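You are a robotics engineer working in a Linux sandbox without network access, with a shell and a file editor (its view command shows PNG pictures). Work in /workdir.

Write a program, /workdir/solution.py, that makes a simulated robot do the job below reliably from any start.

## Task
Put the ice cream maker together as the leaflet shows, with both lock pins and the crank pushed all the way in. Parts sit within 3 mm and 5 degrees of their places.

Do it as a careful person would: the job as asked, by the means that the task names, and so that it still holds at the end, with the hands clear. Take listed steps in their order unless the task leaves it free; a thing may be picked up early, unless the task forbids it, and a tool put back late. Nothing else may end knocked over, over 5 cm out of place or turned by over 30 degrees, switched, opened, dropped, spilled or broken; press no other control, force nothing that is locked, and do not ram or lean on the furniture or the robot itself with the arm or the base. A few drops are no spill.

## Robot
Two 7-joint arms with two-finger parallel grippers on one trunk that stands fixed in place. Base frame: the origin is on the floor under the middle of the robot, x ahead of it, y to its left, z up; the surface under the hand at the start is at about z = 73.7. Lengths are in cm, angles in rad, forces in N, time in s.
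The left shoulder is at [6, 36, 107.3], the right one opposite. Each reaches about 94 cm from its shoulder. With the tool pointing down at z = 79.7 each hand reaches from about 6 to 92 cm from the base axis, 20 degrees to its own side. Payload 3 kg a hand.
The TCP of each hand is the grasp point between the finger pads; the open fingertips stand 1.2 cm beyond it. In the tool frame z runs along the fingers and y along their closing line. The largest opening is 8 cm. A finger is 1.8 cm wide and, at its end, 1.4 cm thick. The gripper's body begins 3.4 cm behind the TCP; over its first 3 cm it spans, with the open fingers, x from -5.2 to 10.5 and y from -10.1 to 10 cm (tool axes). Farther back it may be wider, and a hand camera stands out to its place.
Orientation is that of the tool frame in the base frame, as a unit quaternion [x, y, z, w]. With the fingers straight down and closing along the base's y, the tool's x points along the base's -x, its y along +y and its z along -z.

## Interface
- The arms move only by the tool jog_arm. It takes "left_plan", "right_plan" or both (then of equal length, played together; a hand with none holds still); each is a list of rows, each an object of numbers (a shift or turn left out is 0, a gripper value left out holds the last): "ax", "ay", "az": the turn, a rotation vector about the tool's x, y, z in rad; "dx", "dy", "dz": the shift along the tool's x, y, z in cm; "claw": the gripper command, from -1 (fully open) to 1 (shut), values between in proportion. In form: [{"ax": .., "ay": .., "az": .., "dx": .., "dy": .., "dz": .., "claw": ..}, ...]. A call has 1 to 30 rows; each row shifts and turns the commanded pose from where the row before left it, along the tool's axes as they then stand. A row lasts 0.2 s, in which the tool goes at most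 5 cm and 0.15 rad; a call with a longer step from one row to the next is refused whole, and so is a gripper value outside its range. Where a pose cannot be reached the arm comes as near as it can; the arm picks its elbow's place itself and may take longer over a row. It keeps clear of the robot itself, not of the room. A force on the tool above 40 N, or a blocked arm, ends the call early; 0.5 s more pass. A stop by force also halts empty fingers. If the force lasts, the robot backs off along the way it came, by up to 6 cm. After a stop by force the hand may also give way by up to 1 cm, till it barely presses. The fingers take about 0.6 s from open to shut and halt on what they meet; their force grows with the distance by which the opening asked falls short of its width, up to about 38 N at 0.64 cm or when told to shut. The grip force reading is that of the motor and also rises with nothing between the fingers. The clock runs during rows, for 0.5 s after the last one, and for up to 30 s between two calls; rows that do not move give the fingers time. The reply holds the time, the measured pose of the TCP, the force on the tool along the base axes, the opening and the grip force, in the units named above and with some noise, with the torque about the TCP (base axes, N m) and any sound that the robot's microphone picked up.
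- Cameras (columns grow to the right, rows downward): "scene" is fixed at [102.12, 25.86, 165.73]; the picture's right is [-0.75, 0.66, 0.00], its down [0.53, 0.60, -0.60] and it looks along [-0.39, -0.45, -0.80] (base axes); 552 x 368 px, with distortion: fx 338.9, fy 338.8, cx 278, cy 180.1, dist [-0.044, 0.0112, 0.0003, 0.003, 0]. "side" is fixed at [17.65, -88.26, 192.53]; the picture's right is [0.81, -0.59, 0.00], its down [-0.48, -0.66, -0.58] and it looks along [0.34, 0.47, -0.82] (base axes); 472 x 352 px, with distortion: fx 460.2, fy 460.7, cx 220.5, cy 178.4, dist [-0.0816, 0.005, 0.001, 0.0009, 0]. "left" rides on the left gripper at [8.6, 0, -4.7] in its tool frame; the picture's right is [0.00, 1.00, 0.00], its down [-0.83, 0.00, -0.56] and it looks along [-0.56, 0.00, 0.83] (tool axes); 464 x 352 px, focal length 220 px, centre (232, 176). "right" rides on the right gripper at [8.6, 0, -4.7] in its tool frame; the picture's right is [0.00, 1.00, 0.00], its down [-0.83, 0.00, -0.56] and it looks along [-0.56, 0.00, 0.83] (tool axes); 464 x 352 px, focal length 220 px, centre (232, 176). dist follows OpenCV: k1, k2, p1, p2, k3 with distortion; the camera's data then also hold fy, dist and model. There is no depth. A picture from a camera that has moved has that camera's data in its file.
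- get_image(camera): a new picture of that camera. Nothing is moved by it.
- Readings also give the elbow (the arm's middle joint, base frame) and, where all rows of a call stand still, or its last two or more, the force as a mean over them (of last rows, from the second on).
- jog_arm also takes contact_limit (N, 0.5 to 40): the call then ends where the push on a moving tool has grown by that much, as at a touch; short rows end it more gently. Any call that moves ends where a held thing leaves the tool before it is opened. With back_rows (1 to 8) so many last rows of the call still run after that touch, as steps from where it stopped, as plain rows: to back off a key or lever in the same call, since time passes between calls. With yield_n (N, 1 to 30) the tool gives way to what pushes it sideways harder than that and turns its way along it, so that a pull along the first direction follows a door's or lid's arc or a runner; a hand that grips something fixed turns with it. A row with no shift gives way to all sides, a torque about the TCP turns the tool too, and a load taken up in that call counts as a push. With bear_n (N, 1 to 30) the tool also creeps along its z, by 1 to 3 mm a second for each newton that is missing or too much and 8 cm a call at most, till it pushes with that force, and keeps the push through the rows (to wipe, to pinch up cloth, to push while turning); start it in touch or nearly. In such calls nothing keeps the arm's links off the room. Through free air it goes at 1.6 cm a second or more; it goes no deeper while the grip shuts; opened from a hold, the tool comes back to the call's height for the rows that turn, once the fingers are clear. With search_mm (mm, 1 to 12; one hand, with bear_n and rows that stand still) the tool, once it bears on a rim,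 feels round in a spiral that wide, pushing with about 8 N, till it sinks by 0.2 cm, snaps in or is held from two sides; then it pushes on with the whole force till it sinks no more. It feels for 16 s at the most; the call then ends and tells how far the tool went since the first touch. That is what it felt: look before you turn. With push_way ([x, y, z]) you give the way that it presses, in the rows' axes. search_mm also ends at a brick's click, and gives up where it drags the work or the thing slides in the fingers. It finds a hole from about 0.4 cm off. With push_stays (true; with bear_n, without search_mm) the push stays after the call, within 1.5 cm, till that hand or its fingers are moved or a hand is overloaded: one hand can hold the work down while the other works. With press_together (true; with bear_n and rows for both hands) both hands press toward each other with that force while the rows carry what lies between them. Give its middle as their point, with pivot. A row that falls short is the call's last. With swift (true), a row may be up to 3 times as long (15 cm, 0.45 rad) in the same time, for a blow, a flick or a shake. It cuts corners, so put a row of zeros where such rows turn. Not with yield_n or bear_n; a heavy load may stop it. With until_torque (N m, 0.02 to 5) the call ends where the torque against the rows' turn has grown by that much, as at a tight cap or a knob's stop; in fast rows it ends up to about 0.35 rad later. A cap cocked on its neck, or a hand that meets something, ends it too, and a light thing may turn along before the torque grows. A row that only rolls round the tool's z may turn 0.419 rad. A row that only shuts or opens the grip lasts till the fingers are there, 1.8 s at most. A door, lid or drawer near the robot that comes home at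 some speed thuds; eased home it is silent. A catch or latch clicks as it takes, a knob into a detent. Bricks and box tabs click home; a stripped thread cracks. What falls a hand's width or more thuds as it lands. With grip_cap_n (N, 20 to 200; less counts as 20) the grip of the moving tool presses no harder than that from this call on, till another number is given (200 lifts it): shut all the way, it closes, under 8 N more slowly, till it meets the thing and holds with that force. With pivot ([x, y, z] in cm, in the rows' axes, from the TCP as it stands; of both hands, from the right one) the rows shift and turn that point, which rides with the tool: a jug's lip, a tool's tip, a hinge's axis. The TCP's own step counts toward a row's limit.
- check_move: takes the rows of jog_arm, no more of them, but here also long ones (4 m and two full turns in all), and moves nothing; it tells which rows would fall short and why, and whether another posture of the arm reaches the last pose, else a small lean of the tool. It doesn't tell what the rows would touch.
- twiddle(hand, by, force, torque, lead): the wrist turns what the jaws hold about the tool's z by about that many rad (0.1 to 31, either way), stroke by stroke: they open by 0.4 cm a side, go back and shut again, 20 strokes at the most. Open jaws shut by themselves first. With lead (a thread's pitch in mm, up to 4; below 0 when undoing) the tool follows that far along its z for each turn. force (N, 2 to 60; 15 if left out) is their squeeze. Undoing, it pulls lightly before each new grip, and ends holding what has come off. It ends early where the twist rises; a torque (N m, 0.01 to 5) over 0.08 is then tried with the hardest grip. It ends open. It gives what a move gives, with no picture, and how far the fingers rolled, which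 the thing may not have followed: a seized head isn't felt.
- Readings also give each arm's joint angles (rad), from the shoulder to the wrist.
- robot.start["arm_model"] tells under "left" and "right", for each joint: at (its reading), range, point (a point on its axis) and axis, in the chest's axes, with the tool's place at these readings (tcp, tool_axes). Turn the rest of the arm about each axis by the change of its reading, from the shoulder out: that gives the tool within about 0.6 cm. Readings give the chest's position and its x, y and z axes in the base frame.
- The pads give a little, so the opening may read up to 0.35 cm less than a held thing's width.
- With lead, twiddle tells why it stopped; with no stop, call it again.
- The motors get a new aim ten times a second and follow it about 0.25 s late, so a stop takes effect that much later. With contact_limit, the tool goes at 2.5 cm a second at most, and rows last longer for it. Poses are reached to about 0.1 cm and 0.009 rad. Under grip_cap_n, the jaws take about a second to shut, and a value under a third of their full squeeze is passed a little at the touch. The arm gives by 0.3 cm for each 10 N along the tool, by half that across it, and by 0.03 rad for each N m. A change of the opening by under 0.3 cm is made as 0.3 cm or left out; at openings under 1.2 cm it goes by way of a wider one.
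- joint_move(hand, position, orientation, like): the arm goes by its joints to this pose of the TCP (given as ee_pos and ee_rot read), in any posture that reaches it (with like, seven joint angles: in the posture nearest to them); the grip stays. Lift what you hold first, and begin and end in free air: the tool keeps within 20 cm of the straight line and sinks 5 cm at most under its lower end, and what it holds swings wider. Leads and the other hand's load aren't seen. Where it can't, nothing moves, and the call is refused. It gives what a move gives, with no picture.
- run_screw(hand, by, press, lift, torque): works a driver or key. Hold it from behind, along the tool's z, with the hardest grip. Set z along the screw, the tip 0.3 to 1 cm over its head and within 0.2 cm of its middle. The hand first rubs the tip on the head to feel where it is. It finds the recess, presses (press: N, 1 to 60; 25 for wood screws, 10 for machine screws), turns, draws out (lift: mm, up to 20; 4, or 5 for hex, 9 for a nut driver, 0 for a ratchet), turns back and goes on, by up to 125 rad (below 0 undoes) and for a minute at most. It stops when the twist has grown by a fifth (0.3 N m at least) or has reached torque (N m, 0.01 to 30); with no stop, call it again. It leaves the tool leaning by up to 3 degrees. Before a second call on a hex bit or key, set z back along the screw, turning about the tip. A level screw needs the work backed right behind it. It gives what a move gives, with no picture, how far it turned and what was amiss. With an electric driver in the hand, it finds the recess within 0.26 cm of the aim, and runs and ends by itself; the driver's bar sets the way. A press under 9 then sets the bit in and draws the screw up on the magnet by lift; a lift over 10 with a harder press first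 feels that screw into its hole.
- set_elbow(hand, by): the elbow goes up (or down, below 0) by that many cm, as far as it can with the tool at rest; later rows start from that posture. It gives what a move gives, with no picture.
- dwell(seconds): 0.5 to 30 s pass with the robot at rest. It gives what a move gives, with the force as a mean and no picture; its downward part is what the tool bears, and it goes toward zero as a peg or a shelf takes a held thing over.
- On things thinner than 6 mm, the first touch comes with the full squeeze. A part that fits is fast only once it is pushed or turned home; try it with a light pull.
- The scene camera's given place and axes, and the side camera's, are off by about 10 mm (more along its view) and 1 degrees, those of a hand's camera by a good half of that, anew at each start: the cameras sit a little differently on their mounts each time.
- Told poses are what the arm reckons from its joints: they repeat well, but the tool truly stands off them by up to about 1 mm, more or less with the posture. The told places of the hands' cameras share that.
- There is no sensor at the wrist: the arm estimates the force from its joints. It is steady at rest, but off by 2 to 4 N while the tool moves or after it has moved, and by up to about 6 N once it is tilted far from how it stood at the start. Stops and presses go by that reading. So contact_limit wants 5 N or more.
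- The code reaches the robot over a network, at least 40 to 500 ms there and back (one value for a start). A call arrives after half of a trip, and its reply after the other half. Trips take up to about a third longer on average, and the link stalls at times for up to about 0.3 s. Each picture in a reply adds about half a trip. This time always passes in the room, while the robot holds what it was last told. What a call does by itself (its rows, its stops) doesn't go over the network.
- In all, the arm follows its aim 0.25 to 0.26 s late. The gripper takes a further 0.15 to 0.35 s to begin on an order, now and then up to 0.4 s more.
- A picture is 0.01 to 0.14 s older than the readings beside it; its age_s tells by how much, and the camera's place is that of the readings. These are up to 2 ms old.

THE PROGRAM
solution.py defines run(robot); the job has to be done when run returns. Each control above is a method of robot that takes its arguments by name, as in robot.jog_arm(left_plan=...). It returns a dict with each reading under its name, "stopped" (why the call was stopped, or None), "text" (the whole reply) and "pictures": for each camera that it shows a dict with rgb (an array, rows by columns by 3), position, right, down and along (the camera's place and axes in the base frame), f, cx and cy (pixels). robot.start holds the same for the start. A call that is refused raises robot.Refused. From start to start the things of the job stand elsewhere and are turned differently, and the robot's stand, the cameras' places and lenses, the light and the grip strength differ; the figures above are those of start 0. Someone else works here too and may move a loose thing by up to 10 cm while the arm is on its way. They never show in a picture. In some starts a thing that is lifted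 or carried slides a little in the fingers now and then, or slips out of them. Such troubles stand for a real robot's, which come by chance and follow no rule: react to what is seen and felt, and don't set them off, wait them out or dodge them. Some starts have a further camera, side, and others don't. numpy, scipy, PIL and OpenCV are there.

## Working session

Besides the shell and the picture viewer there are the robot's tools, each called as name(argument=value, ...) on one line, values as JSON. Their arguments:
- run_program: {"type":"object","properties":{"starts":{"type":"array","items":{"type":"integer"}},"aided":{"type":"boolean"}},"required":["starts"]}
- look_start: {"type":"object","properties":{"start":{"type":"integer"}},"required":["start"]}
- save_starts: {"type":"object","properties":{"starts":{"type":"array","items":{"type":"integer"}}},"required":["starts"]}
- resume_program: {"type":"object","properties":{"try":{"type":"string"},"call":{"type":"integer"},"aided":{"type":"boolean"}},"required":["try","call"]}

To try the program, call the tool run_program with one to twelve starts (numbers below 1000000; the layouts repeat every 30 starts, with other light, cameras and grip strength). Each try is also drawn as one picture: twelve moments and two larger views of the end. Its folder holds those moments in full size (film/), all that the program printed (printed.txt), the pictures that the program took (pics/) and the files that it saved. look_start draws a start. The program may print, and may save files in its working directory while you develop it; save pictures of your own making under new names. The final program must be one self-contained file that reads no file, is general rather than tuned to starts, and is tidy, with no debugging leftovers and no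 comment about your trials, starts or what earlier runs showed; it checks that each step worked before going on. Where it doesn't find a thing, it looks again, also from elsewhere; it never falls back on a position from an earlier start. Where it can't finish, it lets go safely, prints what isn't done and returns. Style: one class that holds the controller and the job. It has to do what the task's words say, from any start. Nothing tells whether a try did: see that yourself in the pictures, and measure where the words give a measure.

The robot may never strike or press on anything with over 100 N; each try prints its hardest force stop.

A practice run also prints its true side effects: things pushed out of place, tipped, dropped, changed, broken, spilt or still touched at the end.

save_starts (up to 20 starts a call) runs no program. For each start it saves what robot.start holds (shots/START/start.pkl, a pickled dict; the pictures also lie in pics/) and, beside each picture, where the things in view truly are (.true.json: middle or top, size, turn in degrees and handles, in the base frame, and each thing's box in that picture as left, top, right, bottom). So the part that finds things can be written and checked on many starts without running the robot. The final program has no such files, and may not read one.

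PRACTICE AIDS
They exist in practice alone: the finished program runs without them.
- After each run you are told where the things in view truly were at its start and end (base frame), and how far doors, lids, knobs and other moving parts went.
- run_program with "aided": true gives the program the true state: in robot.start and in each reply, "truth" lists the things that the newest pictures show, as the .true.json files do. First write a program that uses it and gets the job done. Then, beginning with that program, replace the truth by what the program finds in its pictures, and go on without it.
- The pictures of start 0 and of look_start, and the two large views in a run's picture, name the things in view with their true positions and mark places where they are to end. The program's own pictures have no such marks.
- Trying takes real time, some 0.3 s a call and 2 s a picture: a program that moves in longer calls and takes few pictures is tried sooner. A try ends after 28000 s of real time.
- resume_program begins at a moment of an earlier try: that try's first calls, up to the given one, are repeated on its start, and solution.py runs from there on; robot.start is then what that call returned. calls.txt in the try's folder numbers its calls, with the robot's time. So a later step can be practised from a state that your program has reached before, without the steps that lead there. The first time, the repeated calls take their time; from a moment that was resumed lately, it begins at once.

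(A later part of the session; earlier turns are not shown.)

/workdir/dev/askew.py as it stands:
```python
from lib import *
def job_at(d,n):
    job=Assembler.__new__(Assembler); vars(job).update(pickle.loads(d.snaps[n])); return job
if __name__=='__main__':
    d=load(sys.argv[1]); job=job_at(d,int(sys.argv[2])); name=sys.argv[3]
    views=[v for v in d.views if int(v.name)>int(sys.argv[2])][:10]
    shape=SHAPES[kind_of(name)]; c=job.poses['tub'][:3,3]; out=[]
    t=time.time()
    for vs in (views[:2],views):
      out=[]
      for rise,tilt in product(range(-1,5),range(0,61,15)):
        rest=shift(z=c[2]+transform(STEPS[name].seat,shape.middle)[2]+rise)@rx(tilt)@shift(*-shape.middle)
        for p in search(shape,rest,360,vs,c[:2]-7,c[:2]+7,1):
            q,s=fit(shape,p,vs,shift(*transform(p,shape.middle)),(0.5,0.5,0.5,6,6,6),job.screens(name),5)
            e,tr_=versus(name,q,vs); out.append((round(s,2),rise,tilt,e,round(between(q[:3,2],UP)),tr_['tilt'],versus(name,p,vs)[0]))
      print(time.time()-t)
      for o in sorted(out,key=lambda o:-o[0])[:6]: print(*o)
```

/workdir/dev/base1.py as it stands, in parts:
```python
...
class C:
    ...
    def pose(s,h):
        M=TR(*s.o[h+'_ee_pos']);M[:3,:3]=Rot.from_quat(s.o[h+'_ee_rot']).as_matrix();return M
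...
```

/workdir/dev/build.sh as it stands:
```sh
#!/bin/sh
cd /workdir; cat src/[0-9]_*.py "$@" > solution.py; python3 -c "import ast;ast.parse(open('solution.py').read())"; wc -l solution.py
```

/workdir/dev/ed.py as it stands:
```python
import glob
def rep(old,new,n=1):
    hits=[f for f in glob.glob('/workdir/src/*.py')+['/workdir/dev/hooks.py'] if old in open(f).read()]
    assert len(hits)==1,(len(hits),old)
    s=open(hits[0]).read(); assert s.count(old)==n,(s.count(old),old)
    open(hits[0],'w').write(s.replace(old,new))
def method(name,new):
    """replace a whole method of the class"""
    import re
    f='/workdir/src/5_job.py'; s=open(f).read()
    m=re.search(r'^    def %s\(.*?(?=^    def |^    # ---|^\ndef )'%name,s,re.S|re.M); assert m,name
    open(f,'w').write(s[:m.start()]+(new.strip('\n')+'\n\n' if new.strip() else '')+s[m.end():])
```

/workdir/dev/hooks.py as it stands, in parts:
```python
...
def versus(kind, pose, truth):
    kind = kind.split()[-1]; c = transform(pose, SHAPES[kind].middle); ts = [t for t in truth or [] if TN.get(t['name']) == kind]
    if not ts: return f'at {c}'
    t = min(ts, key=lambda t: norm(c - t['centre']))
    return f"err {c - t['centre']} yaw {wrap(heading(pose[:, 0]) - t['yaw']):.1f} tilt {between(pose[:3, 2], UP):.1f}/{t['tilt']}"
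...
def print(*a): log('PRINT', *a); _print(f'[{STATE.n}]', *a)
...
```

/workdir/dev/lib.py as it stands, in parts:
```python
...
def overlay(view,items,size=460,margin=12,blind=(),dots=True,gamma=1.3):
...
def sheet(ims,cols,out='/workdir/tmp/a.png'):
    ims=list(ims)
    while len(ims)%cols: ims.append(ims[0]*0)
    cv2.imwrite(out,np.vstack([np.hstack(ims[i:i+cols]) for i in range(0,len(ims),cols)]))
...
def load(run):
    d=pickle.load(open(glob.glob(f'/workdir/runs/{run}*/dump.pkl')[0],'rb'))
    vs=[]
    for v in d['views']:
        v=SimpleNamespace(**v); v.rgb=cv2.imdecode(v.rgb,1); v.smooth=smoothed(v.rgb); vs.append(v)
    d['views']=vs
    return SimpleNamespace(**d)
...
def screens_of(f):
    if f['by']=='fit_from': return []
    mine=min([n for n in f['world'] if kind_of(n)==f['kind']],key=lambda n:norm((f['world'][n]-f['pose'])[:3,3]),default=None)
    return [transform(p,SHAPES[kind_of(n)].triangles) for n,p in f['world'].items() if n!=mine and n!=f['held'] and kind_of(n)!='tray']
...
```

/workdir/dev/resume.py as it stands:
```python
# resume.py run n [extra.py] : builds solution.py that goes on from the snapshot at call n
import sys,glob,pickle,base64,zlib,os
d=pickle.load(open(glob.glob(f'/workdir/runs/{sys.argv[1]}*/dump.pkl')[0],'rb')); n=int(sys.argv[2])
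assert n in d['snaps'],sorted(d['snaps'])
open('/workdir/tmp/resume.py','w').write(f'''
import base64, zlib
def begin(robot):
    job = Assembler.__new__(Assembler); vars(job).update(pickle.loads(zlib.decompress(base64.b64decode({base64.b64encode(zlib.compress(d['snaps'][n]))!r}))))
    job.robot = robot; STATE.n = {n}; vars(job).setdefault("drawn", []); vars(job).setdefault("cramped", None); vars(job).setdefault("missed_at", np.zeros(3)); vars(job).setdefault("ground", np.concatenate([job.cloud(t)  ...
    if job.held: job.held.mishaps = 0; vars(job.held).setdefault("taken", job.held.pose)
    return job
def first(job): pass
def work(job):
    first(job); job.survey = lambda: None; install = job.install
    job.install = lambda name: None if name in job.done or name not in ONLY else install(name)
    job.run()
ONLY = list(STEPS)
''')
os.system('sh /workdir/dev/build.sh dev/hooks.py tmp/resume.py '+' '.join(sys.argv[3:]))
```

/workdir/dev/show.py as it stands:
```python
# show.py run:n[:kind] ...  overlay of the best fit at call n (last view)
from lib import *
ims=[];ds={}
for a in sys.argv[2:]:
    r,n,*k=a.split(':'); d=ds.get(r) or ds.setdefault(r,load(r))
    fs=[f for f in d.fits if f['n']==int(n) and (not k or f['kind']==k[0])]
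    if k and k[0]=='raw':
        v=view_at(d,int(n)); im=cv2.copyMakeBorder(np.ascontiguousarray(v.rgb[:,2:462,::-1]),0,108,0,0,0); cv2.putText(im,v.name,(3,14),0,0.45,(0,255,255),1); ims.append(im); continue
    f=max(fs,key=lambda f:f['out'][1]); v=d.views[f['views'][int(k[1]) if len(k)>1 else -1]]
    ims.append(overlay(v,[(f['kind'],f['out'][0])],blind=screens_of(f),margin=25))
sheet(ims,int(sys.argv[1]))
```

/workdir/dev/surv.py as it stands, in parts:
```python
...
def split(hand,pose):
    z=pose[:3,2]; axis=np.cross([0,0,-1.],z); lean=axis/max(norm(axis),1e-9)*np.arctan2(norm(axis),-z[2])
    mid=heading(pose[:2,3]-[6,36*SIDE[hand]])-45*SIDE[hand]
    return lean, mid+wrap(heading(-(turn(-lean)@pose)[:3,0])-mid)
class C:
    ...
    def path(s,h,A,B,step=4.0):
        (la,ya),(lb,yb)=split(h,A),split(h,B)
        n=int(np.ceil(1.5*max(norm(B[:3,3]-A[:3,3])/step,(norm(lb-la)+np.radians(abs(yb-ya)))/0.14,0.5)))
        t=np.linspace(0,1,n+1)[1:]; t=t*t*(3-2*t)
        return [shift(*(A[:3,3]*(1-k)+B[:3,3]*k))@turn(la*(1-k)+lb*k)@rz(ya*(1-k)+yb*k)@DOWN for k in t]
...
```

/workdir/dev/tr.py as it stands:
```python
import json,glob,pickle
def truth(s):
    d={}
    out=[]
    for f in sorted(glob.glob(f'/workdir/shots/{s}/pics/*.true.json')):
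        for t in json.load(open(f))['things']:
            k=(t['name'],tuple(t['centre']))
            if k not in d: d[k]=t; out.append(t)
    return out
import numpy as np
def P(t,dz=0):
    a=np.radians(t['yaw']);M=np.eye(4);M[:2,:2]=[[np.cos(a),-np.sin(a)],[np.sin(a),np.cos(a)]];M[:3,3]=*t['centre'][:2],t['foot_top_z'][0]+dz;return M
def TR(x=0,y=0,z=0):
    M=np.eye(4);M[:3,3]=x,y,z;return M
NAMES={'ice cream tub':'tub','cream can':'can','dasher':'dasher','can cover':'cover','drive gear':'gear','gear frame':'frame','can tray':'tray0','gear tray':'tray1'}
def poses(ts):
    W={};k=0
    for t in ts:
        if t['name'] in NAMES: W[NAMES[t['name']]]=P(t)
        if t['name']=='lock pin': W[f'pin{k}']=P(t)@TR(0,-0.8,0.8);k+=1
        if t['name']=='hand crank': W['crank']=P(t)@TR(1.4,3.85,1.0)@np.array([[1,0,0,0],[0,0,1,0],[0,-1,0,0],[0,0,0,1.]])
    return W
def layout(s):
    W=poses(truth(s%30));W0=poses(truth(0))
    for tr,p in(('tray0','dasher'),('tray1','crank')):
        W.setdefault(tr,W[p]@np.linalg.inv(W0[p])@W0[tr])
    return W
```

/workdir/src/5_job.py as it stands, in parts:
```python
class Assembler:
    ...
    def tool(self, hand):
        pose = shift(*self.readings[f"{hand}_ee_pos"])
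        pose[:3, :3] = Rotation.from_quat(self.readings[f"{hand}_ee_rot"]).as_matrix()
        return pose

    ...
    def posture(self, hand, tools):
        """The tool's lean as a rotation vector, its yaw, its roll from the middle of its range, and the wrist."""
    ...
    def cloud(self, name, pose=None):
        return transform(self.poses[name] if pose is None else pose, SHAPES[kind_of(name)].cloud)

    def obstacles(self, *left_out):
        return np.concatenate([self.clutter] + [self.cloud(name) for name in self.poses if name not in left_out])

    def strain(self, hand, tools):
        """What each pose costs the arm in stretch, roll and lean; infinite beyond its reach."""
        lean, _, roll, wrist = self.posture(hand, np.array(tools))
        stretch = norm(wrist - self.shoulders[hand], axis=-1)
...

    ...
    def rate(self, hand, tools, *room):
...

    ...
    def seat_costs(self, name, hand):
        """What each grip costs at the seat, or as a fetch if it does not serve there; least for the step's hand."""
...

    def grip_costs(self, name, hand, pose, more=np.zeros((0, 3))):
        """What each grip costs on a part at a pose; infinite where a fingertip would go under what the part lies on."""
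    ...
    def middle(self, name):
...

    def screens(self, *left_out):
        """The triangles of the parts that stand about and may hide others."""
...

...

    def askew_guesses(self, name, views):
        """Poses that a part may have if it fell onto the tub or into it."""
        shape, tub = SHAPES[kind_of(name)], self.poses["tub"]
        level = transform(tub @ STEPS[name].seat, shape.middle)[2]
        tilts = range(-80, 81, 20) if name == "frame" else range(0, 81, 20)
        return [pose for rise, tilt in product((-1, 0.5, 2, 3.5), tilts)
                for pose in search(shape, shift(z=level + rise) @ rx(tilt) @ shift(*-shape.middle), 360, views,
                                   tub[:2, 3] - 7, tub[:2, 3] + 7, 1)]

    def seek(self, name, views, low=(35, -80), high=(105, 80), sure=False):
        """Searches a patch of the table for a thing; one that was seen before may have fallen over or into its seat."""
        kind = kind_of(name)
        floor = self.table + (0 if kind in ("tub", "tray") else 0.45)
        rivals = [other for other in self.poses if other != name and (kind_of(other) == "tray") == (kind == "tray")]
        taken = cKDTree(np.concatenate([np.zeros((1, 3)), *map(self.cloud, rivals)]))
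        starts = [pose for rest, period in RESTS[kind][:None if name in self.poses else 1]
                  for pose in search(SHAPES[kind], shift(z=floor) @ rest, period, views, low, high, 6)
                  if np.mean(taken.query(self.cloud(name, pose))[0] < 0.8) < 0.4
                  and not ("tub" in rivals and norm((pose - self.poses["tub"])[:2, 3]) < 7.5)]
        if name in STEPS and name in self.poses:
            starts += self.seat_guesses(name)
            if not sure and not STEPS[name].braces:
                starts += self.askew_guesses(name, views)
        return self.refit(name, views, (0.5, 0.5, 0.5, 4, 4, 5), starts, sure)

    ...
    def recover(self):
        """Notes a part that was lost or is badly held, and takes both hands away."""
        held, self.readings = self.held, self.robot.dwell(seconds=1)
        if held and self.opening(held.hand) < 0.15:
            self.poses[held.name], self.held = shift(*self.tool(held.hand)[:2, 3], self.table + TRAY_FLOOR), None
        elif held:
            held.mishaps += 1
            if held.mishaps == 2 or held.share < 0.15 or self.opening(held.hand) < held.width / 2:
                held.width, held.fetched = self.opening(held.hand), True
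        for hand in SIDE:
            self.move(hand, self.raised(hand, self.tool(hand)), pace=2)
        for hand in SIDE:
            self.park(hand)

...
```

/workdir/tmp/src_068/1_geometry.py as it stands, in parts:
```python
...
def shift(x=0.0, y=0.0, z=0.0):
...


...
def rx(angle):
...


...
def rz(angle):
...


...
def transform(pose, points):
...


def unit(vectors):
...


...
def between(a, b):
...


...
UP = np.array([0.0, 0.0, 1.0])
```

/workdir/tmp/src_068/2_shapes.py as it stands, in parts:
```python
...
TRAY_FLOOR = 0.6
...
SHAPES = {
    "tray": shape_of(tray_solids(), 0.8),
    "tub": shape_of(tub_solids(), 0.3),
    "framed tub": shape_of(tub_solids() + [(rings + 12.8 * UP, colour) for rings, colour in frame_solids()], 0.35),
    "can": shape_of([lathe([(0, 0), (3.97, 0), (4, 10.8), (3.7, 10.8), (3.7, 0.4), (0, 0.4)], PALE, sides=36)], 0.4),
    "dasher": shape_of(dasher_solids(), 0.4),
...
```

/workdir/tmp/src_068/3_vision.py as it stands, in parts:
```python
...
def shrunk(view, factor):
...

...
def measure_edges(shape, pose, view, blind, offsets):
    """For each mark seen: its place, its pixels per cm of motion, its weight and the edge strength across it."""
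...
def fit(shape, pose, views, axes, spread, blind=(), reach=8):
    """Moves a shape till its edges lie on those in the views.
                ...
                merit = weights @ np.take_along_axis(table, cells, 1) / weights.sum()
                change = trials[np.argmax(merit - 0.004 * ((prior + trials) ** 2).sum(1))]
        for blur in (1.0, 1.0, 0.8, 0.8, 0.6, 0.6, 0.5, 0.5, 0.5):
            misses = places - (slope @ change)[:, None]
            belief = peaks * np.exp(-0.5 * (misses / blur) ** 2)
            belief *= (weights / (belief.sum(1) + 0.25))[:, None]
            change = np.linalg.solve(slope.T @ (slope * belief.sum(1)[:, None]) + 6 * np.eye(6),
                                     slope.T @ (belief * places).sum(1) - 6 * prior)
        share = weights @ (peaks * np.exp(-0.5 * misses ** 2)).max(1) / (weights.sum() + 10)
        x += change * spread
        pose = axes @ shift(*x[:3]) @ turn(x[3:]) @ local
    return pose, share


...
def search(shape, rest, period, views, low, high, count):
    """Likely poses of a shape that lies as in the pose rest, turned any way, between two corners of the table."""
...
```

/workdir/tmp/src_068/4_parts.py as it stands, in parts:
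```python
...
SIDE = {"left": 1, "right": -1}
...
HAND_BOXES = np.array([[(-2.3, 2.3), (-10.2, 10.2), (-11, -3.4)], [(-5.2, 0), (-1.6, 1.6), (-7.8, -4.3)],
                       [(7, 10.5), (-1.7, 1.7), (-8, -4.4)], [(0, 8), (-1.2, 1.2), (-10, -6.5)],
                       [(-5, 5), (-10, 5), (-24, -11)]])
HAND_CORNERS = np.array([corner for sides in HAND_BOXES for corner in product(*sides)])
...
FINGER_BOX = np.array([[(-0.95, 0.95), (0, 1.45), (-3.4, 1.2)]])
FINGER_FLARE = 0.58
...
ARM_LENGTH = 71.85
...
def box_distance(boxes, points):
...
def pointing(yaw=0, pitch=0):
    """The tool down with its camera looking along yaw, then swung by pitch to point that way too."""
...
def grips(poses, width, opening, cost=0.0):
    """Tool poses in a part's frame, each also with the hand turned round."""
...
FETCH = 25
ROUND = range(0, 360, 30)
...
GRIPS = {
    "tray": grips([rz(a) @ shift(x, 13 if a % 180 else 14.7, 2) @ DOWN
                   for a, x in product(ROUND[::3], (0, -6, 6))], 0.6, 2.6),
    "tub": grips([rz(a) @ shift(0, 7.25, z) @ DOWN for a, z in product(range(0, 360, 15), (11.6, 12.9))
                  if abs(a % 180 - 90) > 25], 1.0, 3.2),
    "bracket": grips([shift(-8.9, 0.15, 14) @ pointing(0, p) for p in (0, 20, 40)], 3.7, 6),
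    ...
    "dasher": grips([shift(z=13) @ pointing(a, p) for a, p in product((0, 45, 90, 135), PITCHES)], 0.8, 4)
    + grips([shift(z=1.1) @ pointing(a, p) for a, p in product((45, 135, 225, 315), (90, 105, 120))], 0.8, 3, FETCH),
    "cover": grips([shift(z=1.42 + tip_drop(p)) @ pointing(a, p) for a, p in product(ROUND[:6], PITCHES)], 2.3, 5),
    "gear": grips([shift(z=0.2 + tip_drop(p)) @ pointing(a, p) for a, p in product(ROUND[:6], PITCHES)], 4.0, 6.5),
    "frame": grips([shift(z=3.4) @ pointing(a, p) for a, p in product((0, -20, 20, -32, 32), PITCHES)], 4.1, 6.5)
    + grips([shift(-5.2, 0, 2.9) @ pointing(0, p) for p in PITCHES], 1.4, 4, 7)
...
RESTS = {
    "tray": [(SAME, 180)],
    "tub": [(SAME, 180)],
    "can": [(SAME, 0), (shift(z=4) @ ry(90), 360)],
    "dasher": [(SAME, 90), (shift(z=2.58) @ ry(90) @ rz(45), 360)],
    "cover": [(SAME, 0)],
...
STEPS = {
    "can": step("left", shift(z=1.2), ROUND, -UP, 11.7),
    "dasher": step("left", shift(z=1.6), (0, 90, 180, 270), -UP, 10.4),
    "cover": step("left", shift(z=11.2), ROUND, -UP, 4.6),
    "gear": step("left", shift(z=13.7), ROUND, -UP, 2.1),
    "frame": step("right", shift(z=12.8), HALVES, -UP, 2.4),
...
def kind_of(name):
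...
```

```bash
cd /workdir/dev; sed -n 60,70p lib.py; cat > ../tmp/t.py <<'EOF'
import sys; sys.path.insert(0,'/workdir/dev')
from askew import *
import collections
def wsum(f,vs):
    sh=SHAPES[f['kind']]; out=[]
    for v in vs:
        v=shrunk(v,sh.grain*v.f/norm(v.pose[:3,3]-transform(f['out'][0],sh.middle)))
        e=measure_edges(sh,f['out'][0],v,screens_of(f),np.arange(-1,1.1,.5)); out.append(e[2].sum() if e else 0)
    return sum(out)
for run in ('072','071','068_start429'):
    d=load(run); by=collections.defaultdict(list)
    for f in d.fits:
        if f['by']=='refit' and f['kind'] not in('pads','tray'): by[f['n'],f['kind'],len(f['views'])].append(f)
    R=collections.defaultdict(list)
    for (n,k,nv),fs in by.items():
        f=max(fs,key=lambda f:f['out'][1]); R[k].append(f"{n}:v{nv} {f['out'][1]:.2f} w{wsum(f,[d.views[i] for i in f['views']]):.0f}")
    for k in R:
        if 'tub' not in k: print(run,k,round(SHAPES[k].radius,1),' | '.join(R[k]))
EOF
python3 ../tmp/t.py
```

```text
    if f['by']=='fit_from': return []
    mine=min([n for n in f['world'] if kind_of(n)==f['kind']],key=lambda n:norm((f['world'][n]-f['pose'])[:3,3]),default=None)
    return [transform(p,SHAPES[kind_of(n)].triangles) for n,p in f['world'].items() if n!=mine and n!=f['held'] and kind_of(n)!='tray']
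def best_fits(d,k):
    g={}
    for f in d.fits:
        if f['kind']==k: g.setdefault((f['n'],tuple(f['views']),tuple(f['spread'])),[]).append(f)
    return [(fs[0] if fs[0]['by']=='fit_from' else max(fs,key=lambda f:f['out'][1])) for fs in g.values()]
def replay(d,f,pose=None):
    vs=[d.views[i] for i in f['views']]
    p,s=fit(SHAPES[f['kind']],f['pose'] if pose is None else pose,vs,f['axes'],f['spread'],screens_of(f),f['reach'])
072 frame 9.7 221:v2 0.42 w14 | 225:v2 0.27 w60 | 238:v2 0.49 w25 | 242:v2 0.60 w30
071 dasher 7.1 118:v2 0.15 w1048 | 135:v10 0.29 w3379 | 147:v2 0.16 w1018 | 164:v10 0.34 w2060 | 170:v2 0.41 w659 | 182:v2 0.40 w763
068_start429 can 6.7 32:v14 0.61 w2788 | 74:v2 0.66 w996 | 78:v1 0.67 w539 | 80:v1 0.64 w522 | 104:v2 0.75 w893
068_start429 dasher 7.1 32:v14 0.52 w4359 | 108:v2 0.53 w1347 | 112:v1 0.53 w816 | 114:v1 0.55 w900 | 137:v2 0.46 w1119
068_start429 cover 4.6 32:v14 0.57 w1492 | 141:v2 0.69 w868 | 145:v1 0.70 w550 | 147:v1 0.65 w501 | 169:v2 0.69 w1094
068_start429 gear 2.0 32:v14 0.56 w662 | 173:v2 0.54 w182 | 177:v1 0.46 w120 | 179:v1 0.48 w78 | 201:v2 0.48 w186
068_start429 frame 9.7 32:v14 0.57 w3214 | 206:v2 0.61 w1103 | 210:v1 0.60 w473 | 212:v1 0.48 w697 | 238:v2 0.59 w1294
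068_start429 crank 8.7 32:v14 0.54 w2959 | 341:v2 0.55 w897 | 345:v1 0.62 w605 | 347:v1 0.56 w502 | 365:v2 0.56 w868 | 369:v2 0.58 w862 | 373:v1 0.61 w528 | 375:v1 0.63 w507 | 423:v2 0.54 w931 | 437:v2 0.56 w571
068_start429 pin 2.5 32:v14 0.45 w598 | 242:v2 0.53 w144 | 246:v1 0.52 w85 | 248:v1 0.57 w123 | 286:v2 0.60 w149 | 290:v2 0.51 w145 | 294:v1 0.47 w86 | 296:v1 0.55 w123 | 337:v2 0.56 w124
```

```bash
cd /workdir/dev; cat > ../tmp/t.py <<'EOF'
import sys; sys.path.insert(0,'/workdir/dev')
from askew import *
import collections
def wsum(f,vs):
    sh=SHAPES[f['kind']]; out=[]
    scr=screens_of(f) if f['kind']!='framed tub' else [transform(p,SHAPES[kind_of(n)].triangles) for n,p in f['world'].items() if n not in ('tub','frame',f['held']) and kind_of(n)!='tray']
    for v in vs:
        v=shrunk(v,sh.grain*v.f/norm(v.pose[:3,3]-transform(f['out'][0],sh.middle)))
        e=measure_edges(sh,f['out'][0],v,scr,np.arange(-1,1.1,.5)); out.append(e[2].sum() if e else 0)
    return sum(out)
R=collections.defaultdict(list)
for run in sorted(glob.glob('/workdir/runs/06[58]*')):
    d=load(run.split('/')[-1]); by=collections.defaultdict(list)
    for f in d.fits:
        if f['kind']!='pads': by[f['n'],f['kind'],len(f['views']),f['by']].append(f)
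    for (n,k,nv,b),fs in by.items():
        f=max(fs,key=lambda f:f['out'][1])
        if f['out'][1]>0.24: R[k,b].append(wsum(f,[d.views[i] for i in f['views']])/SHAPES[k].radius)
for k in sorted(R): print(k,len(R[k]),np.sort(R[k])[:6].round())
EOF
python3 ../tmp/t.py
```

```text
('can', 'fit_from') 64 [36. 36. 39. 40. 40. 44.]
('can', 'refit') 84 [76. 77. 78. 78. 78. 78.]
('cover', 'fit_from') 61 [ 9. 11. 13. 22. 25. 43.]
('cover', 'refit') 79 [86. 86. 88. 90. 91. 91.]
('crank', 'fit_from') 71 [ 5.  5.  6. 13. 14. 15.]
('crank', 'refit') 95 [30. 31. 37. 50. 53. 55.]
('dasher', 'fit_from') 64 [15. 69. 71. 73. 78. 78.]
('dasher', 'refit') 83 [ 93.  97. 101. 101. 109. 110.]
('frame', 'fit_from') 64 [1. 1. 2. 3. 4. 4.]
('frame', 'refit') 82 [35. 38. 47. 47. 47. 48.]
('framed tub', 'refit') 168 [43. 43. 43. 43. 43. 44.]
('gear', 'fit_from') 60 [1. 2. 2. 2. 3. 5.]
('gear', 'refit') 76 [39. 39. 39. 40. 42. 42.]
('pin', 'fit_from') 150 [0. 0. 0. 0. 0. 0.]
('pin', 'refit') 135 [34. 34. 35. 35. 35. 35.]
('tray', 'refit') 16 [ 60.  94. 105. 111. 111. 118.]
('tub', 'refit') 266 [18. 19. 25. 25. 26. 27.]
```

```bash
cd /workdir && cat > tmp/e.py <<'EOF'
import sys; sys.path.insert(0,'dev')
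from ed import *
method('askew_guesses','''
    def askew_guesses(self, name, views):
        """Poses that a part may have if it fell onto the tub: leaning over its seat, or lying across the top."""
        shape, tub = SHAPES[kind_of(name)], self.poses["tub"]
        lies = [shift(z=STEPS[name].seat[2, 3] + shape.middle[2] + rise) @ rx(tilt) @ shift(*-shape.middle)
                for rise, tilt in product((-1, 0.5, 2, 3.5), (0, 20, -40, 60))]
        lies += [shift(z=z) @ rest for z, (rest, _) in product((10.5, 12, 13.5, 15), RESTS[kind_of(name)][1:])]
        return [pose for lie in lies
                for pose in search(shape, shift(z=self.table) @ lie, 360, views, tub[:2, 3] - 7, tub[:2, 3] + 7, 1)]
''')
rep('''            if not sure and not STEPS[name].braces:
''','''            if not STEPS[name].braces and norm((self.poses[name] - self.poses["tub"])[:2, 3]) < 12:
''')
rep('''.max(1) / (weights.sum() + 10)''','''.max(1) / max(weights.sum() + 10, 15 * shape.radius)''')
rep('''            self.poses[held.name], self.held = shift(*self.tool(held.hand)[:2, 3], self.table + TRAY_FLOOR), None
''','''            spot = self.tool(held.hand)[:2, 3]
            level = 12 if norm(spot - self.poses["tub"][:2, 3]) < 7 else TRAY_FLOOR
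            self.poses[held.name], self.held = shift(*spot, self.table + level), None
''')
EOF
python3 tmp/e.py; cd dev; sed -i "s/        v=shrunk(v,sh.grain/        v=SimpleNamespace(**dict(vars(v),blind=v.blind[:2*len(FINGER.triangles)])); v=shrunk(v,0*sh.grain/; s/if f\['kind'\]!='pads':/if f['by']=='fit_from':/" ../tmp/t.py; python3 ../tmp/t.py; cd ..; echo "ONLY = ['frame']; DROPS = [(0.8, 0.3), (-1, 2.5), (0, -5)]" > tmp/x3.py; python3 dev/resume.py 068_start435 201 tmp/x2.py tmp/x3.py
```

```text
('can', 'fit_from') 64 [53. 57. 57. 57. 57. 57.]
('cover', 'fit_from') 61 [65. 65. 65. 66. 66. 66.]
('crank', 'fit_from') 71 [26. 27. 28. 28. 31. 31.]
('dasher', 'fit_from') 64 [114. 114. 114. 114. 114. 114.]
('frame', 'fit_from') 64 [22. 24. 24. 24. 25. 27.]
('gear', 'fit_from') 60 [78. 78. 78. 78. 78. 78.]
('pin', 'fit_from') 150 [30. 30. 31. 31. 31. 31.]
1757 solution.py
```

resume_program(try="068_start435", call=201, aided=true)

```text
start 435: the program ran to its end; ended at 554 s after 75 calls; force stops 0; side effects: none; picture: runs/073_start435/film.png
truly, at the start (base frame, cm): ice cream tub middle [80.6, 0.2, 80.7], turned 79.0 degrees; cream can middle [66.4, 35.1, 79.1], turned 5.0 degrees; dasher middle [64.7, 25.9, 80.8], turned -86.0 degrees; can cover middle [80.9, 38.0, 74.9], turned -54.0 degrees; drive gear middle [79.1, 27.0, 74.3], turned -86.0 degrees; gear frame middle [85.4, -33.9, 76.6], turned -87.0 degrees; lock pin middle [71.6, -19.1, 74.5], turned -101.0 degrees; lock pin middle [70.4, -25.0, 74.5], turned -101.0 degrees; hand crank middle [74.2, -30.6, 74.7], turned -101.0 degrees; gear tray middle [78.5, -29.1, 73.8], turned -101.0 degrees; can tray middle [71.7, 32.9, 74.5], turned -86.0 degrees
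truly, at the end (base frame, cm): ice cream tub middle [64.3, 4.5, 80.7], turned -45.0 degrees; cream can middle [64.3, 4.5, 79.7], turned 48.0 degrees; dasher middle [64.3, 4.5, 81.8], turned -135.0 degrees; can cover middle [64.3, 4.4, 85.5], turned -128.0 degrees; drive gear middle [64.3, 4.4, 87.4], turned -138.0 degrees; gear frame middle [64.4, 9.3, 86.7], turned -40.0 degrees; lock pin middle [71.6, -19.1, 74.5], turned -101.0 degrees; lock pin middle [70.4, -25.0, 74.5], turned -101.0 degrees; hand crank middle [74.2, -30.6, 74.7], turned -101.0 degrees
[207] AT fra [ 0.9 -0.8 10.1] 14
[208] frame: the frame slipped out of the fingers
[245] AT fra [-3.3  3.5  6. ] 63
[246] frame: the frame slipped out of the fingers
[264] frame: no hand could get at the frame
[276] frame: no hand could get at the frame
                                                          ^^^^^^^^^^^^^^^^^^^^^^^
KeyError: 'twice'

cpu 57 pics 19 done 4 MB 280
```

```bash
cd /workdir && echo "ONLY = ['dasher']; DROPS = [(0.8, 0.3), (-1, 2.5), (0, -5)]" > tmp/x3.py; python3 dev/resume.py 068_start435 99 tmp/x2.py tmp/x3.py
```

```text
1757 solution.py
```

resume_program(try="068_start435", call=99, aided=true)

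```text
start 435: the program ran to its end; ended at 286 s after 36 calls; force stops 0; side effects: none; picture: runs/074_start435/film.png
truly, at the start (base frame, cm): ice cream tub middle [80.6, 0.2, 80.7], turned 79.0 degrees; cream can middle [66.4, 35.1, 79.1], turned 5.0 degrees; dasher middle [64.7, 25.9, 80.8], turned -86.0 degrees; can cover middle [80.9, 38.0, 74.9], turned -54.0 degrees; drive gear middle [79.1, 27.0, 74.3], turned -86.0 degrees; gear frame middle [85.4, -33.9, 76.6], turned -87.0 degrees; lock pin middle [71.6, -19.1, 74.5], turned -101.0 degrees; lock pin middle [70.4, -25.0, 74.5], turned -101.0 degrees; hand crank middle [74.2, -30.6, 74.7], turned -101.0 degrees; gear tray middle [78.5, -29.1, 73.8], turned -101.0 degrees; can tray middle [71.7, 32.9, 74.5], turned -86.0 degrees
truly, at the end (base frame, cm): ice cream tub middle [64.4, 4.5, 80.7], turned -45.0 degrees; cream can middle [64.5, 4.6, 79.7], turned 48.0 degrees; dasher middle [60.9, 4.9, 86.4], turned -28.0 degrees; can cover middle [80.9, 38.0, 74.9], turned -54.0 degrees; drive gear middle [79.1, 27.0, 74.3], turned -86.0 degrees; gear frame middle [85.4, -33.9, 76.6], turned -87.0 degrees; lock pin middle [71.6, -19.1, 74.5], turned -101.0 degrees; lock pin middle [70.4, -25.0, 74.5], turned -101.0 degrees; hand crank middle [74.2, -30.6, 74.7], turned -101.0 degrees
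[105] AT das [-2.8 -2.2  5.7] 90
[106] dasher: the dasher slipped out of the fingers
[123] dasher: no hand could get at the dasher
[135] dasher: no hand could get at the dasher
                                                          ^^^^^^^^^^^^^^^^^^^^^^^
KeyError: 'twice'

cpu 17 pics 10 done 1 MB 262
```

```bash
cd /workdir && grep -v "  \. " runs/073_start435/log.txt | cut -c1-150 | grep -v "tub n" | sed -n 5,24p; grep -v "  \. " runs/074_start435/log.txt | cut -c1-150 | sed -n 7,11p; cd dev; python3 show.py 3 073:259:frame 073:263:frame 073:261:raw 074:118:dasher 074:122:dasher 074:116:raw
```

```text
[217] ATTEMPT frame t=399.8
[221]   refit FAIL frame n=1 v=2 share 0.03 moved 0.15 err [-1.35  2.2  -2.81] yaw 47.0 tilt 0.6/14
[221]   refit ok frame n=53 v=2 share 0.68 moved 0.17 err [ 0.21  0.11 -0.22] yaw 1.1 tilt 20.7/14
[225]   refit ok frame n=1 v=2 share 0.67 moved 0.11 err [ 0.25  0.13 -0.31] yaw 0.9 tilt 22.0/14
[226]   grip frame right [0.  0.  3.4] lean [ 14. -17.   0.] roll 25 strain 0.5
[229]   refit ok frame n=1 v=1 share 0.38 moved 0.25 err [ 0.06  0.13 -0.15] yaw -0.2 tilt 21.5/14
[231]   refit ok frame n=1 v=1 share 0.38 moved 0.09 err [ 0.12  0.14 -0.1 ] yaw -1.4 tilt 21.3/14
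[239]   held frame n=28 v=1 share 0.71 moved 0.88 err [ 0.13  0.07 -0.12] yaw -1.3 tilt 15.5/14 inhand [0.32 0.35 3.39] short 9.31 askew 14
[239]   SEAT
[245] PRINT AT fra [-3.3  3.5  6. ] 63
[246] PRINT frame: the frame slipped out of the fingers
[251] UNWIND right [-2.363, 1.049, 2.41, 2.588, -0.623, 1.484, 0.417] [-0.166, -0.742, -0.016, 2.637, -0.016, 1.241, -0.178] []
[255] ATTEMPT frame t=485.5
[259]   refit FAIL frame n=1 v=2 share 0.04 moved 0.28 err [-1.58 -2.69  1.19] yaw 37.0 tilt 0.5/63
[259]   refit ok frame n=56 v=2 share 0.67 moved 1.31 err [ 0.03 -0.04 -0.11] yaw 0.6 tilt 65.1/63
[263]   refit ok frame n=1 v=2 share 0.62 moved 0.06 err [ 0.03 -0.02 -0.04] yaw 0.2 tilt 63.1/63
[264]   grip frame None
[264] PRINT frame: no hand could get at the frame
[271] ATTEMPT frame t=541.3
[275]   refit ok frame n=1 v=2 share 0.61 moved 0.01 err [ 0.01 -0.03 -0.01] yaw 0.4 tilt 62.4/63
[118]   refit FAIL dasher n=1 v=2 share 0.14 moved 0.54 err [4.38 0.17 5.84] yaw 29.1 tilt 2.0/90
[118]   refit ok dasher n=26 v=2 share 0.53 moved 0.95 err [-0.36  0.21  0.26] yaw 1.0 tilt 90.2/90
[122]   refit ok dasher n=1 v=2 share 0.51 moved 0.40 err [ 0.04  0.04 -0.  ] yaw 2.0 tilt 91.3/90
[123]   grip dasher None
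[123] PRINT dasher: no hand could get at the dasher
```

View /workdir/tmp/a.png

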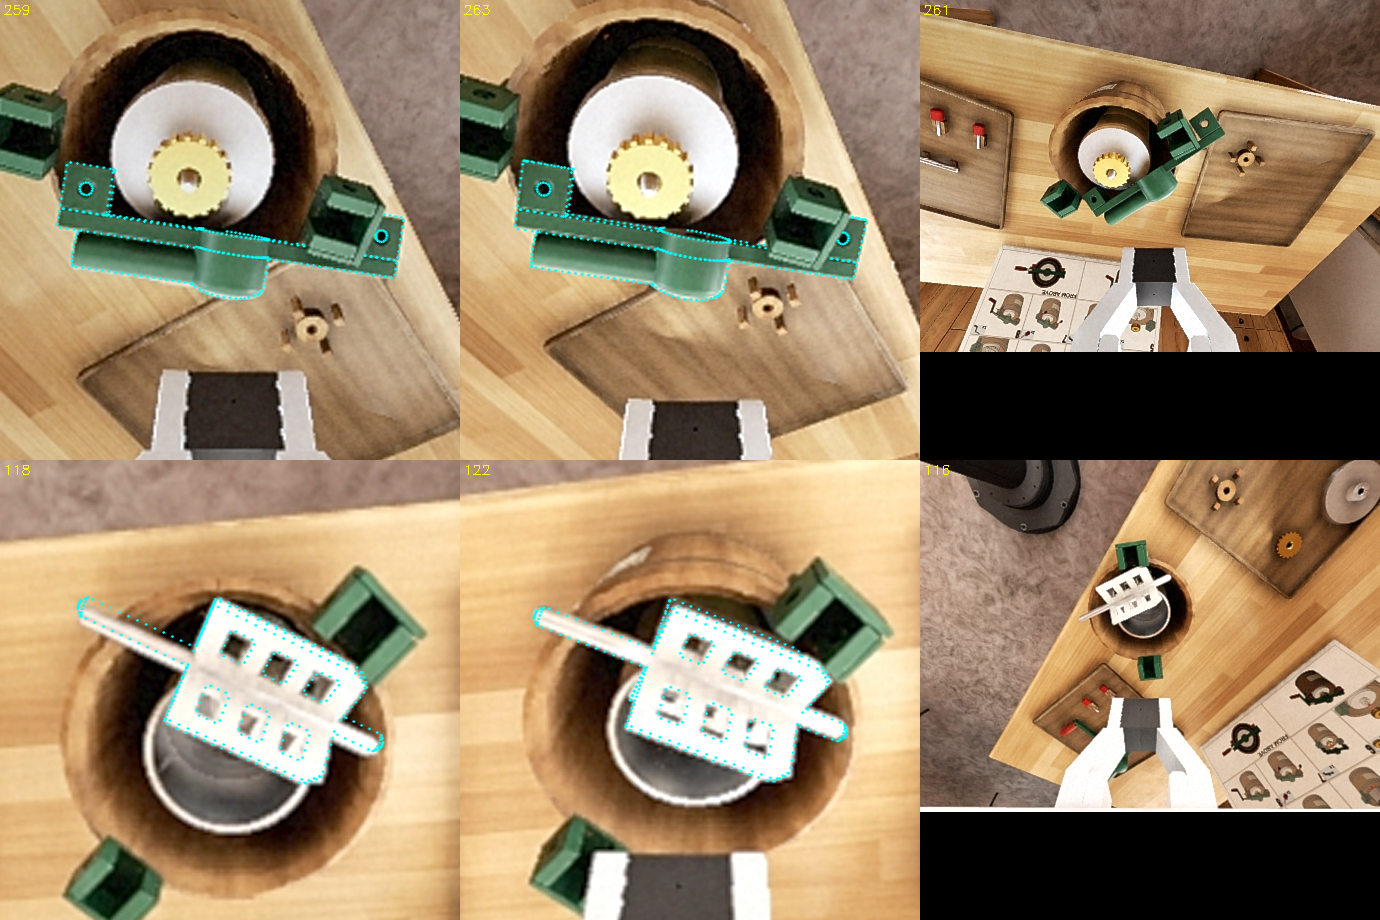

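```bash
cd /workdir/dev; cat > ../tmp/t.py <<'EOF'
import sys; sys.path.insert(0,'/workdir/dev')
from askew import *
for run,name in (('073','frame'),('074','dasher')):
    d=load(run); job=job_at(d,max(d.snaps)); pose=job.poses[name]; print(pose[:3])
    for hand in SIDE:
        G=GRIPS[name]; st=job.strain(hand,[pose@g.pose for g in G]); gc=job.grip_costs(name,hand,pose); sc=job.seat_costs(name,hand)
        rt=np.array([job.rate(hand,[pose@g.pose],g.opening,job.obstacles(name),job.cloud(name))[0] for g in G])
        print(hand,(st<np.inf).sum(),(rt<np.inf).sum(),(gc<np.inf).sum(),np.sort(gc+sc)[:5])
        for i in np.argsort(gc+sc)[:4]: print('   ',G[i].pose[:3,3],np.degrees(job.posture(hand,pose@G[i].pose)[0]),job.posture(hand,pose@G[i].pose)[2])
EOF
python3 ../tmp/t.py; grep check_move ../runs/07[34]*/log.txt | cut -c1-330 | head -5
```

```text
[[ 0.77  0.33  0.55 62.83]
 [-0.64  0.32  0.7   7.24]
 [ 0.06 -0.89  0.45 85.35]]
left 154 0 0 [inf inf inf inf inf]
    [0.  0.  3.4] [-49.64  38.97   0.  ] 27.386248158578184
    [0.  0.  3.4] [-49.64  38.97   0.  ] -152.61375184142184
    [0.  0.  3.4] [-40.97  47.73   0.  ] 21.269552333160078
    [0.  0.  3.4] [-40.97  47.73   0.  ] -158.7304476668399
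right 56 0 0 [inf inf inf inf inf]
    [0.  0.  3.4] [-49.64  38.97   0.  ] -124.6746308533258
    [0.  0.  3.4] [-49.64  38.97   0.  ] 55.325369146674205
    [0.  0.  3.4] [-40.97  47.73   0.  ] -130.79132667874387
    [0.  0.  3.4] [-40.97  47.73   0.  ] 49.20867332125613
[[ 0.78  0.43 -0.45 64.13]
 [-0.38 -0.24 -0.89 11.28]
 [-0.49  0.87 -0.02 86.56]]
left 60 0 0 [inf inf inf inf inf]
    [ 0.  0. 13.] [ 81.52 -41.08   0.  ] 23.62153309826556
    [ 0.  0. 13.] [ 81.52 -41.08   0.  ] -156.37846690173444
    [ 0.  0. 13.] [ 91.46 -29.71   0.  ] 32.94058956731442
    [ 0.  0. 13.] [ 91.46 -29.71   0.  ] -147.05941043268558
right 66 0 0 [inf inf inf inf inf]
    [ 0.  0. 13.] [ 81.52 -41.08   0.  ] -135.4832660080114
    [ 0.  0. 13.] [ 81.52 -41.08   0.  ] 44.51673399198859
    [ 0.  0. 13.] [ 91.46 -29.71   0.  ] -126.16420953896255
    [ 0.  0. 13.] [ 91.46 -29.71   0.  ] 53.83579046103745
```

```bash
cd /workdir/dev; cat > ../tmp/t.py <<'EOF'
import sys; sys.path.insert(0,'/workdir/dev')
from askew import *
def rooms(self,hand,tool,opening,others,own):
        everything = np.concatenate([others, own])
        everything = everything[norm(everything - tool[:3, 3], axis=1) < 45]
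        wrist = self.posture(hand, tool)[3]
        rise = np.sqrt((ARM_LENGTH - norm(self.shoulders[hand] - wrist)) / 55) if self.cramped else 0
        along = unit(unit(self.shoulders[hand] - wrist) + rise * UP)
        forearm = norm(everything - wrist - ((everything - wrist) @ along).clip(0)[:, None] * along, axis=1)
        near = transform(inv(tool), others[norm(others - tool[:3, 3], axis=1) < 10])
        near[:, 1] = abs(near[:, 1]) - opening / 2 - FINGER_FLARE * (-0.3 - near[:, 2]).clip(0)
        return np.array([box_distance(HAND_BOXES, transform(inv(tool), everything)) - 0.3,box_distance(FINGER_BOX, near) - 0.05,transform(tool, HAND_CORNERS)[:, 2].min() - self.table - 0.9,forearm.min(initial=99) - 7])
for run,name in (('073','frame'),('074','dasher')):
    d=load(run); job=job_at(d,max(d.snaps)); pose=job.poses[name]
    for hand in SIDE:
      for narrow,back in ((0,0),(1,0),(1,0.4)):
        G=GRIPS[name]; st=job.strain(hand,[pose@g.pose for g in G])
        R=np.array([rooms(job,hand,pose@g.pose@shift(z=-back),min(g.opening,g.width+1) if narrow else g.opening,job.obstacles(name),job.cloud(name)) for g,s in zip(G,st) if s<40])
        print(name,hand,narrow,back,len(R),(R>0).sum(0),(R>0).all(1).sum())
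EOF
python3 ../tmp/t.py
```

```text
frame left 0 0 154 [ 92   0 135 135] 0
frame left 1 0 154 [ 92   0 135 135] 0
frame left 1 0.4 154 [104   4 135 133] 4
frame right 0 0 56 [23  0 56 56] 0
frame right 1 0 56 [23  0 56 56] 0
frame right 1 0.4 56 [32  0 56 56] 0
dasher left 0 0 60 [52  0 40 60] 0
dasher left 1 0 60 [52  0 40 60] 0
dasher left 1 0.4 60 [54  0 40 60] 0
dasher right 0 0 66 [57  0 42 66] 0
dasher right 1 0 66 [57  0 42 66] 0
dasher right 1 0.4 66 [58  0 42 66] 0/workdir/dev/../tmp/t.py:7: RuntimeWarning: invalid value encountered in sqrt
  rise = np.sqrt((ARM_LENGTH - norm(self.shoulders[hand] - wrist)) / 55) if self.cramped else 0
```

```bash
cd /workdir && cat > tmp/e.py <<'EOF'
import sys; sys.path.insert(0,'dev')
from ed import *
rep('''(90, 105, 120))], 0.8, 3, FETCH),
''','''(90, 105, 120))], 0.8, 3, FETCH)
    + grips([rz(a) @ shift(3.2, 0, 4.8) @ pointing(180, p)
             for a, p in product(ROUND[::3], (90, 110))], 0.3, 2, FETCH + 8),
''')
EOF
python3 tmp/e.py; python3 dev/resume.py 068_start435 99 tmp/x2.py tmp/x3.py
```

```text
1759 solution.py
```

resume_program(try="068_start435", call=99, aided=true)

```text
start 435: the program ran to its end; ended at 501 s after 120 calls; force stops 0; side effects: none; picture: runs/075_start435/film.png
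truly, at the start (base frame, cm): ice cream tub middle [80.6, 0.2, 80.7], turned 79.0 degrees; cream can middle [66.4, 35.1, 79.1], turned 5.0 degrees; dasher middle [64.7, 25.9, 80.8], turned -86.0 degrees; can cover middle [80.9, 38.0, 74.9], turned -54.0 degrees; drive gear middle [79.1, 27.0, 74.3], turned -86.0 degrees; gear frame middle [85.4, -33.9, 76.6], turned -87.0 degrees; lock pin middle [71.6, -19.1, 74.5], turned -101.0 degrees; lock pin middle [70.4, -25.0, 74.5], turned -101.0 degrees; hand crank middle [74.2, -30.6, 74.7], turned -101.0 degrees; gear tray middle [78.5, -29.1, 73.8], turned -101.0 degrees; can tray middle [71.7, 32.9, 74.5], turned -86.0 degrees
truly, at the end (base frame, cm): ice cream tub middle [64.4, 4.5, 80.7], turned -45.0 degrees; cream can middle [64.3, 4.4, 79.7], turned 50.0 degrees; dasher middle [64.2, 3.0, 87.2], turned 33.0 degrees; can cover middle [80.9, 38.0, 74.9], turned -54.0 degrees; drive gear middle [79.1, 27.0, 74.3], turned -86.0 degrees; gear frame middle [85.4, -33.9, 76.6], turned -87.0 degrees; lock pin middle [71.6, -19.1, 74.5], turned -101.0 degrees; lock pin middle [70.4, -25.0, 74.5], turned -101.0 degrees; hand crank middle [74.2, -30.6, 74.7], turned -101.0 degrees; gear tray middle [78.5, -29.1, 73.8], turned -101.0 degrees
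[105] AT das [-2.8 -2.2  5.7] 90
[106] dasher: the dasher slipped out of the fingers
[158] AT das [ 0.9 -1.2  6.5] 45
[159] dasher: the dasher slipped out of the fingers
[190] dasher: the dasher is nowhere to be seen
[219] dasher: the dasher is nowhere to be seen
                                                          ^^^^^^^^^^^^^^^^^^^^^^^
KeyError: 'twice'

cpu 130 pics 37 done 1 MB 356
```

```bash
cd /workdir && sed -i 's/product((-1, 0.5, 2, 3.5), (0, 20, -40, 60))/product(np.arange(-1, 6, 1.5), (0, 20, -40, 60))/' src/5_job.py; cd dev; cat > ../tmp/t.py <<'EOF'
import sys; sys.path.insert(0,'/workdir/dev')
from askew import *
d=load('075'); n=[k for k in sorted(d.snaps) if k>159][0]; job=job_at(d,n); name='dasher'
views=[v for v in d.views if int(v.name)>n][:10]
for vs in (views[:2],views):
    job=job_at(d,n); print(job.seek(name,vs,sure=True),versus(name,job.poses[name],vs)[0],between(job.poses[name][:3,2],UP),job.poses[name][2,:3])
for hand in SIDE: print(np.sort(job.grip_costs(name,hand,job.poses[name])+job.seat_costs(name,hand))[:3])
EOF
python3 ../tmp/t.py
```

```text
False [-1.83  5.03  4.95] 0.0 [0. 0. 1.]
False [-1.83  5.03  4.95] 0.0 [0. 0. 1.]
[0.6  0.6  0.69]
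[3.61 3.62 3.65]
```

```bash
cd /workdir/dev; cat > ../tmp/t.py <<'EOF'
import sys; sys.path.insert(0,'/workdir/dev')
from askew import *
d=load('075'); n=[k for k in sorted(d.snaps) if k>159][0]; job=job_at(d,n); name='dasher'
views=[v for v in d.views if int(v.name)>n][:10]; vs=views[:2]; shape=SHAPES[name]; c=job.poses['tub'][:3,3]; out=[]
for rise,tilt,roll in product((3.5,5,6.5),(40,60,120,140),(0,22,45,67)):
    rest=shift(z=c[2]+transform(STEPS[name].seat,shape.middle)[2]+rise)@rx(tilt)@rz(roll)@shift(*-shape.middle)
    for p in search(shape,rest,360,vs,c[:2]-7,c[:2]+7,1):
        q,s=fit(shape,p,vs,shift(*transform(p,shape.middle)),(0.5,0.5,0.5,4,4,5),job.screens(name),7)
        e,tr_=versus(name,q,vs); out.append((round(s,2),rise,tilt,roll,e,round(between(q[:3,2],UP)),tr_['tilt']))
for o in sorted(out,key=lambda o:-o[0])[:6]: print(*o)
sheet([overlay(v,[('tub',job.poses['tub'])],dots=False,size=300) for v in views[:2]+views[4:6]],4)
EOF
python3 ../tmp/t.py
```

```text
0.5 3.5 40 45 [ 0.03 -0.05 -0.06] 46 45
0.5 5 40 45 [-0.03 -0.    0.08] 46 45
0.5 5 60 45 [ 0.01 -0.03  0.  ] 48 45
0.5 6.5 40 45 [-0.09  0.05  0.22] 45 45
0.5 6.5 60 45 [-0.04  0.01  0.14] 47 45
0.45 3.5 140 45 [ 0.01  1.92 -1.77] 135 45
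```

View /workdir/tmp/a.png

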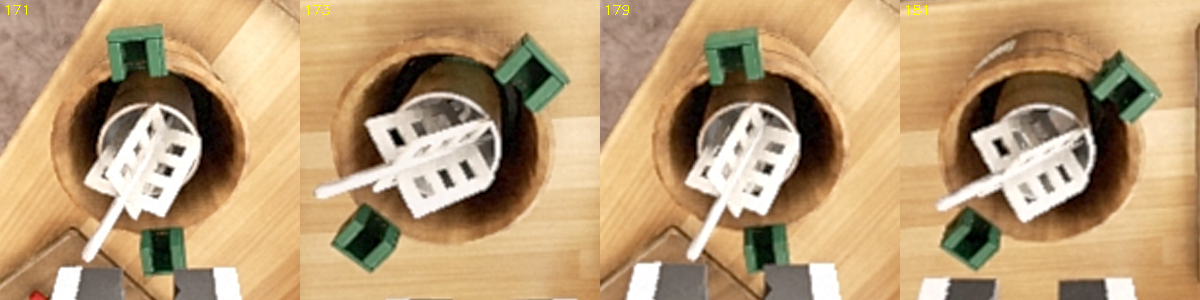

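```bash
cd /workdir && cat > tmp/e.py <<'EOF'
import sys; sys.path.insert(0,'dev')
from ed import *
rep('''        lies = [shift(z=STEPS[name].seat[2, 3] + shape.middle[2] + rise) @ rx(tilt) @ shift(*-shape.middle)
''','''        centred = rz(45 if name == "dasher" else 0) @ shift(*-shape.middle)
        lies = [shift(z=STEPS[name].seat[2, 3] + shape.middle[2] + rise) @ rx(tilt) @ centred
''')
EOF
python3 tmp/e.py; grep ATTEMPT runs/075_start435/log.txt;  echo "ONLY = ['dasher']; DROPS = [(0, -5)]" > tmp/x3.py; python3 dev/resume.py 075_start435 $(grep ATTEMPT runs/075_start435/log.txt | sed -n '3s/^\[\([0-9]*\)\].*/\1/p') tmp/x2.py tmp/x3.py
```

```text
[99] ATTEMPT dasher t=208.9
[114] ATTEMPT dasher t=231.7
[169] ATTEMPT dasher t=350.5
[198] ATTEMPT dasher t=447.8
1760 solution.py
```

resume_program(try="075_start435", call=169, aided=true)

```text
start 435: the program ran to its end; ended at 563 s after 99 calls; force stops 0; side effects: none; picture: runs/076_start435/film.png
truly, at the start (base frame, cm): ice cream tub middle [80.6, 0.2, 80.7], turned 79.0 degrees; cream can middle [66.4, 35.1, 79.1], turned 5.0 degrees; dasher middle [64.7, 25.9, 80.8], turned -86.0 degrees; can cover middle [80.9, 38.0, 74.9], turned -54.0 degrees; drive gear middle [79.1, 27.0, 74.3], turned -86.0 degrees; gear frame middle [85.4, -33.9, 76.6], turned -87.0 degrees; lock pin middle [71.6, -19.1, 74.5], turned -101.0 degrees; lock pin middle [70.4, -25.0, 74.5], turned -101.0 degrees; hand crank middle [74.2, -30.6, 74.7], turned -101.0 degrees; gear tray middle [78.5, -29.1, 73.8], turned -101.0 degrees; can tray middle [71.7, 32.9, 74.5], turned -86.0 degrees
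truly, at the end (base frame, cm): ice cream tub middle [64.4, 4.5, 80.7], turned -45.0 degrees; cream can middle [64.3, 4.5, 79.7], turned 48.0 degrees; dasher middle [64.3, 4.5, 81.8], turned 45.0 degrees; can cover middle [80.9, 38.0, 74.9], turned -54.0 degrees; drive gear middle [79.1, 27.0, 74.3], turned -86.0 degrees; gear frame middle [85.4, -33.9, 76.6], turned -87.0 degrees; lock pin middle [71.6, -19.1, 74.5], turned -101.0 degrees; lock pin middle [70.4, -25.0, 74.5], turned -101.0 degrees; hand crank middle [74.2, -30.6, 74.7], turned -101.0 degrees
[197] AT das [1.9 2.9 5.5] 92
[198] dasher: the dasher slipped out of the fingers
[267] AT das [-0.1 -0.1  1.1] 0
cpu 47 pics 25 done 2 MB 273
```

```bash
cd /workdir && echo "ONLY = ['gear']; DROPS = [(0.6, 0.3), (-1, 2.5), (0, -3)]" > tmp/x3.py; python3 dev/resume.py 068_start435 165 tmp/x2.py tmp/x3.py
```

```text
1760 solution.py
```

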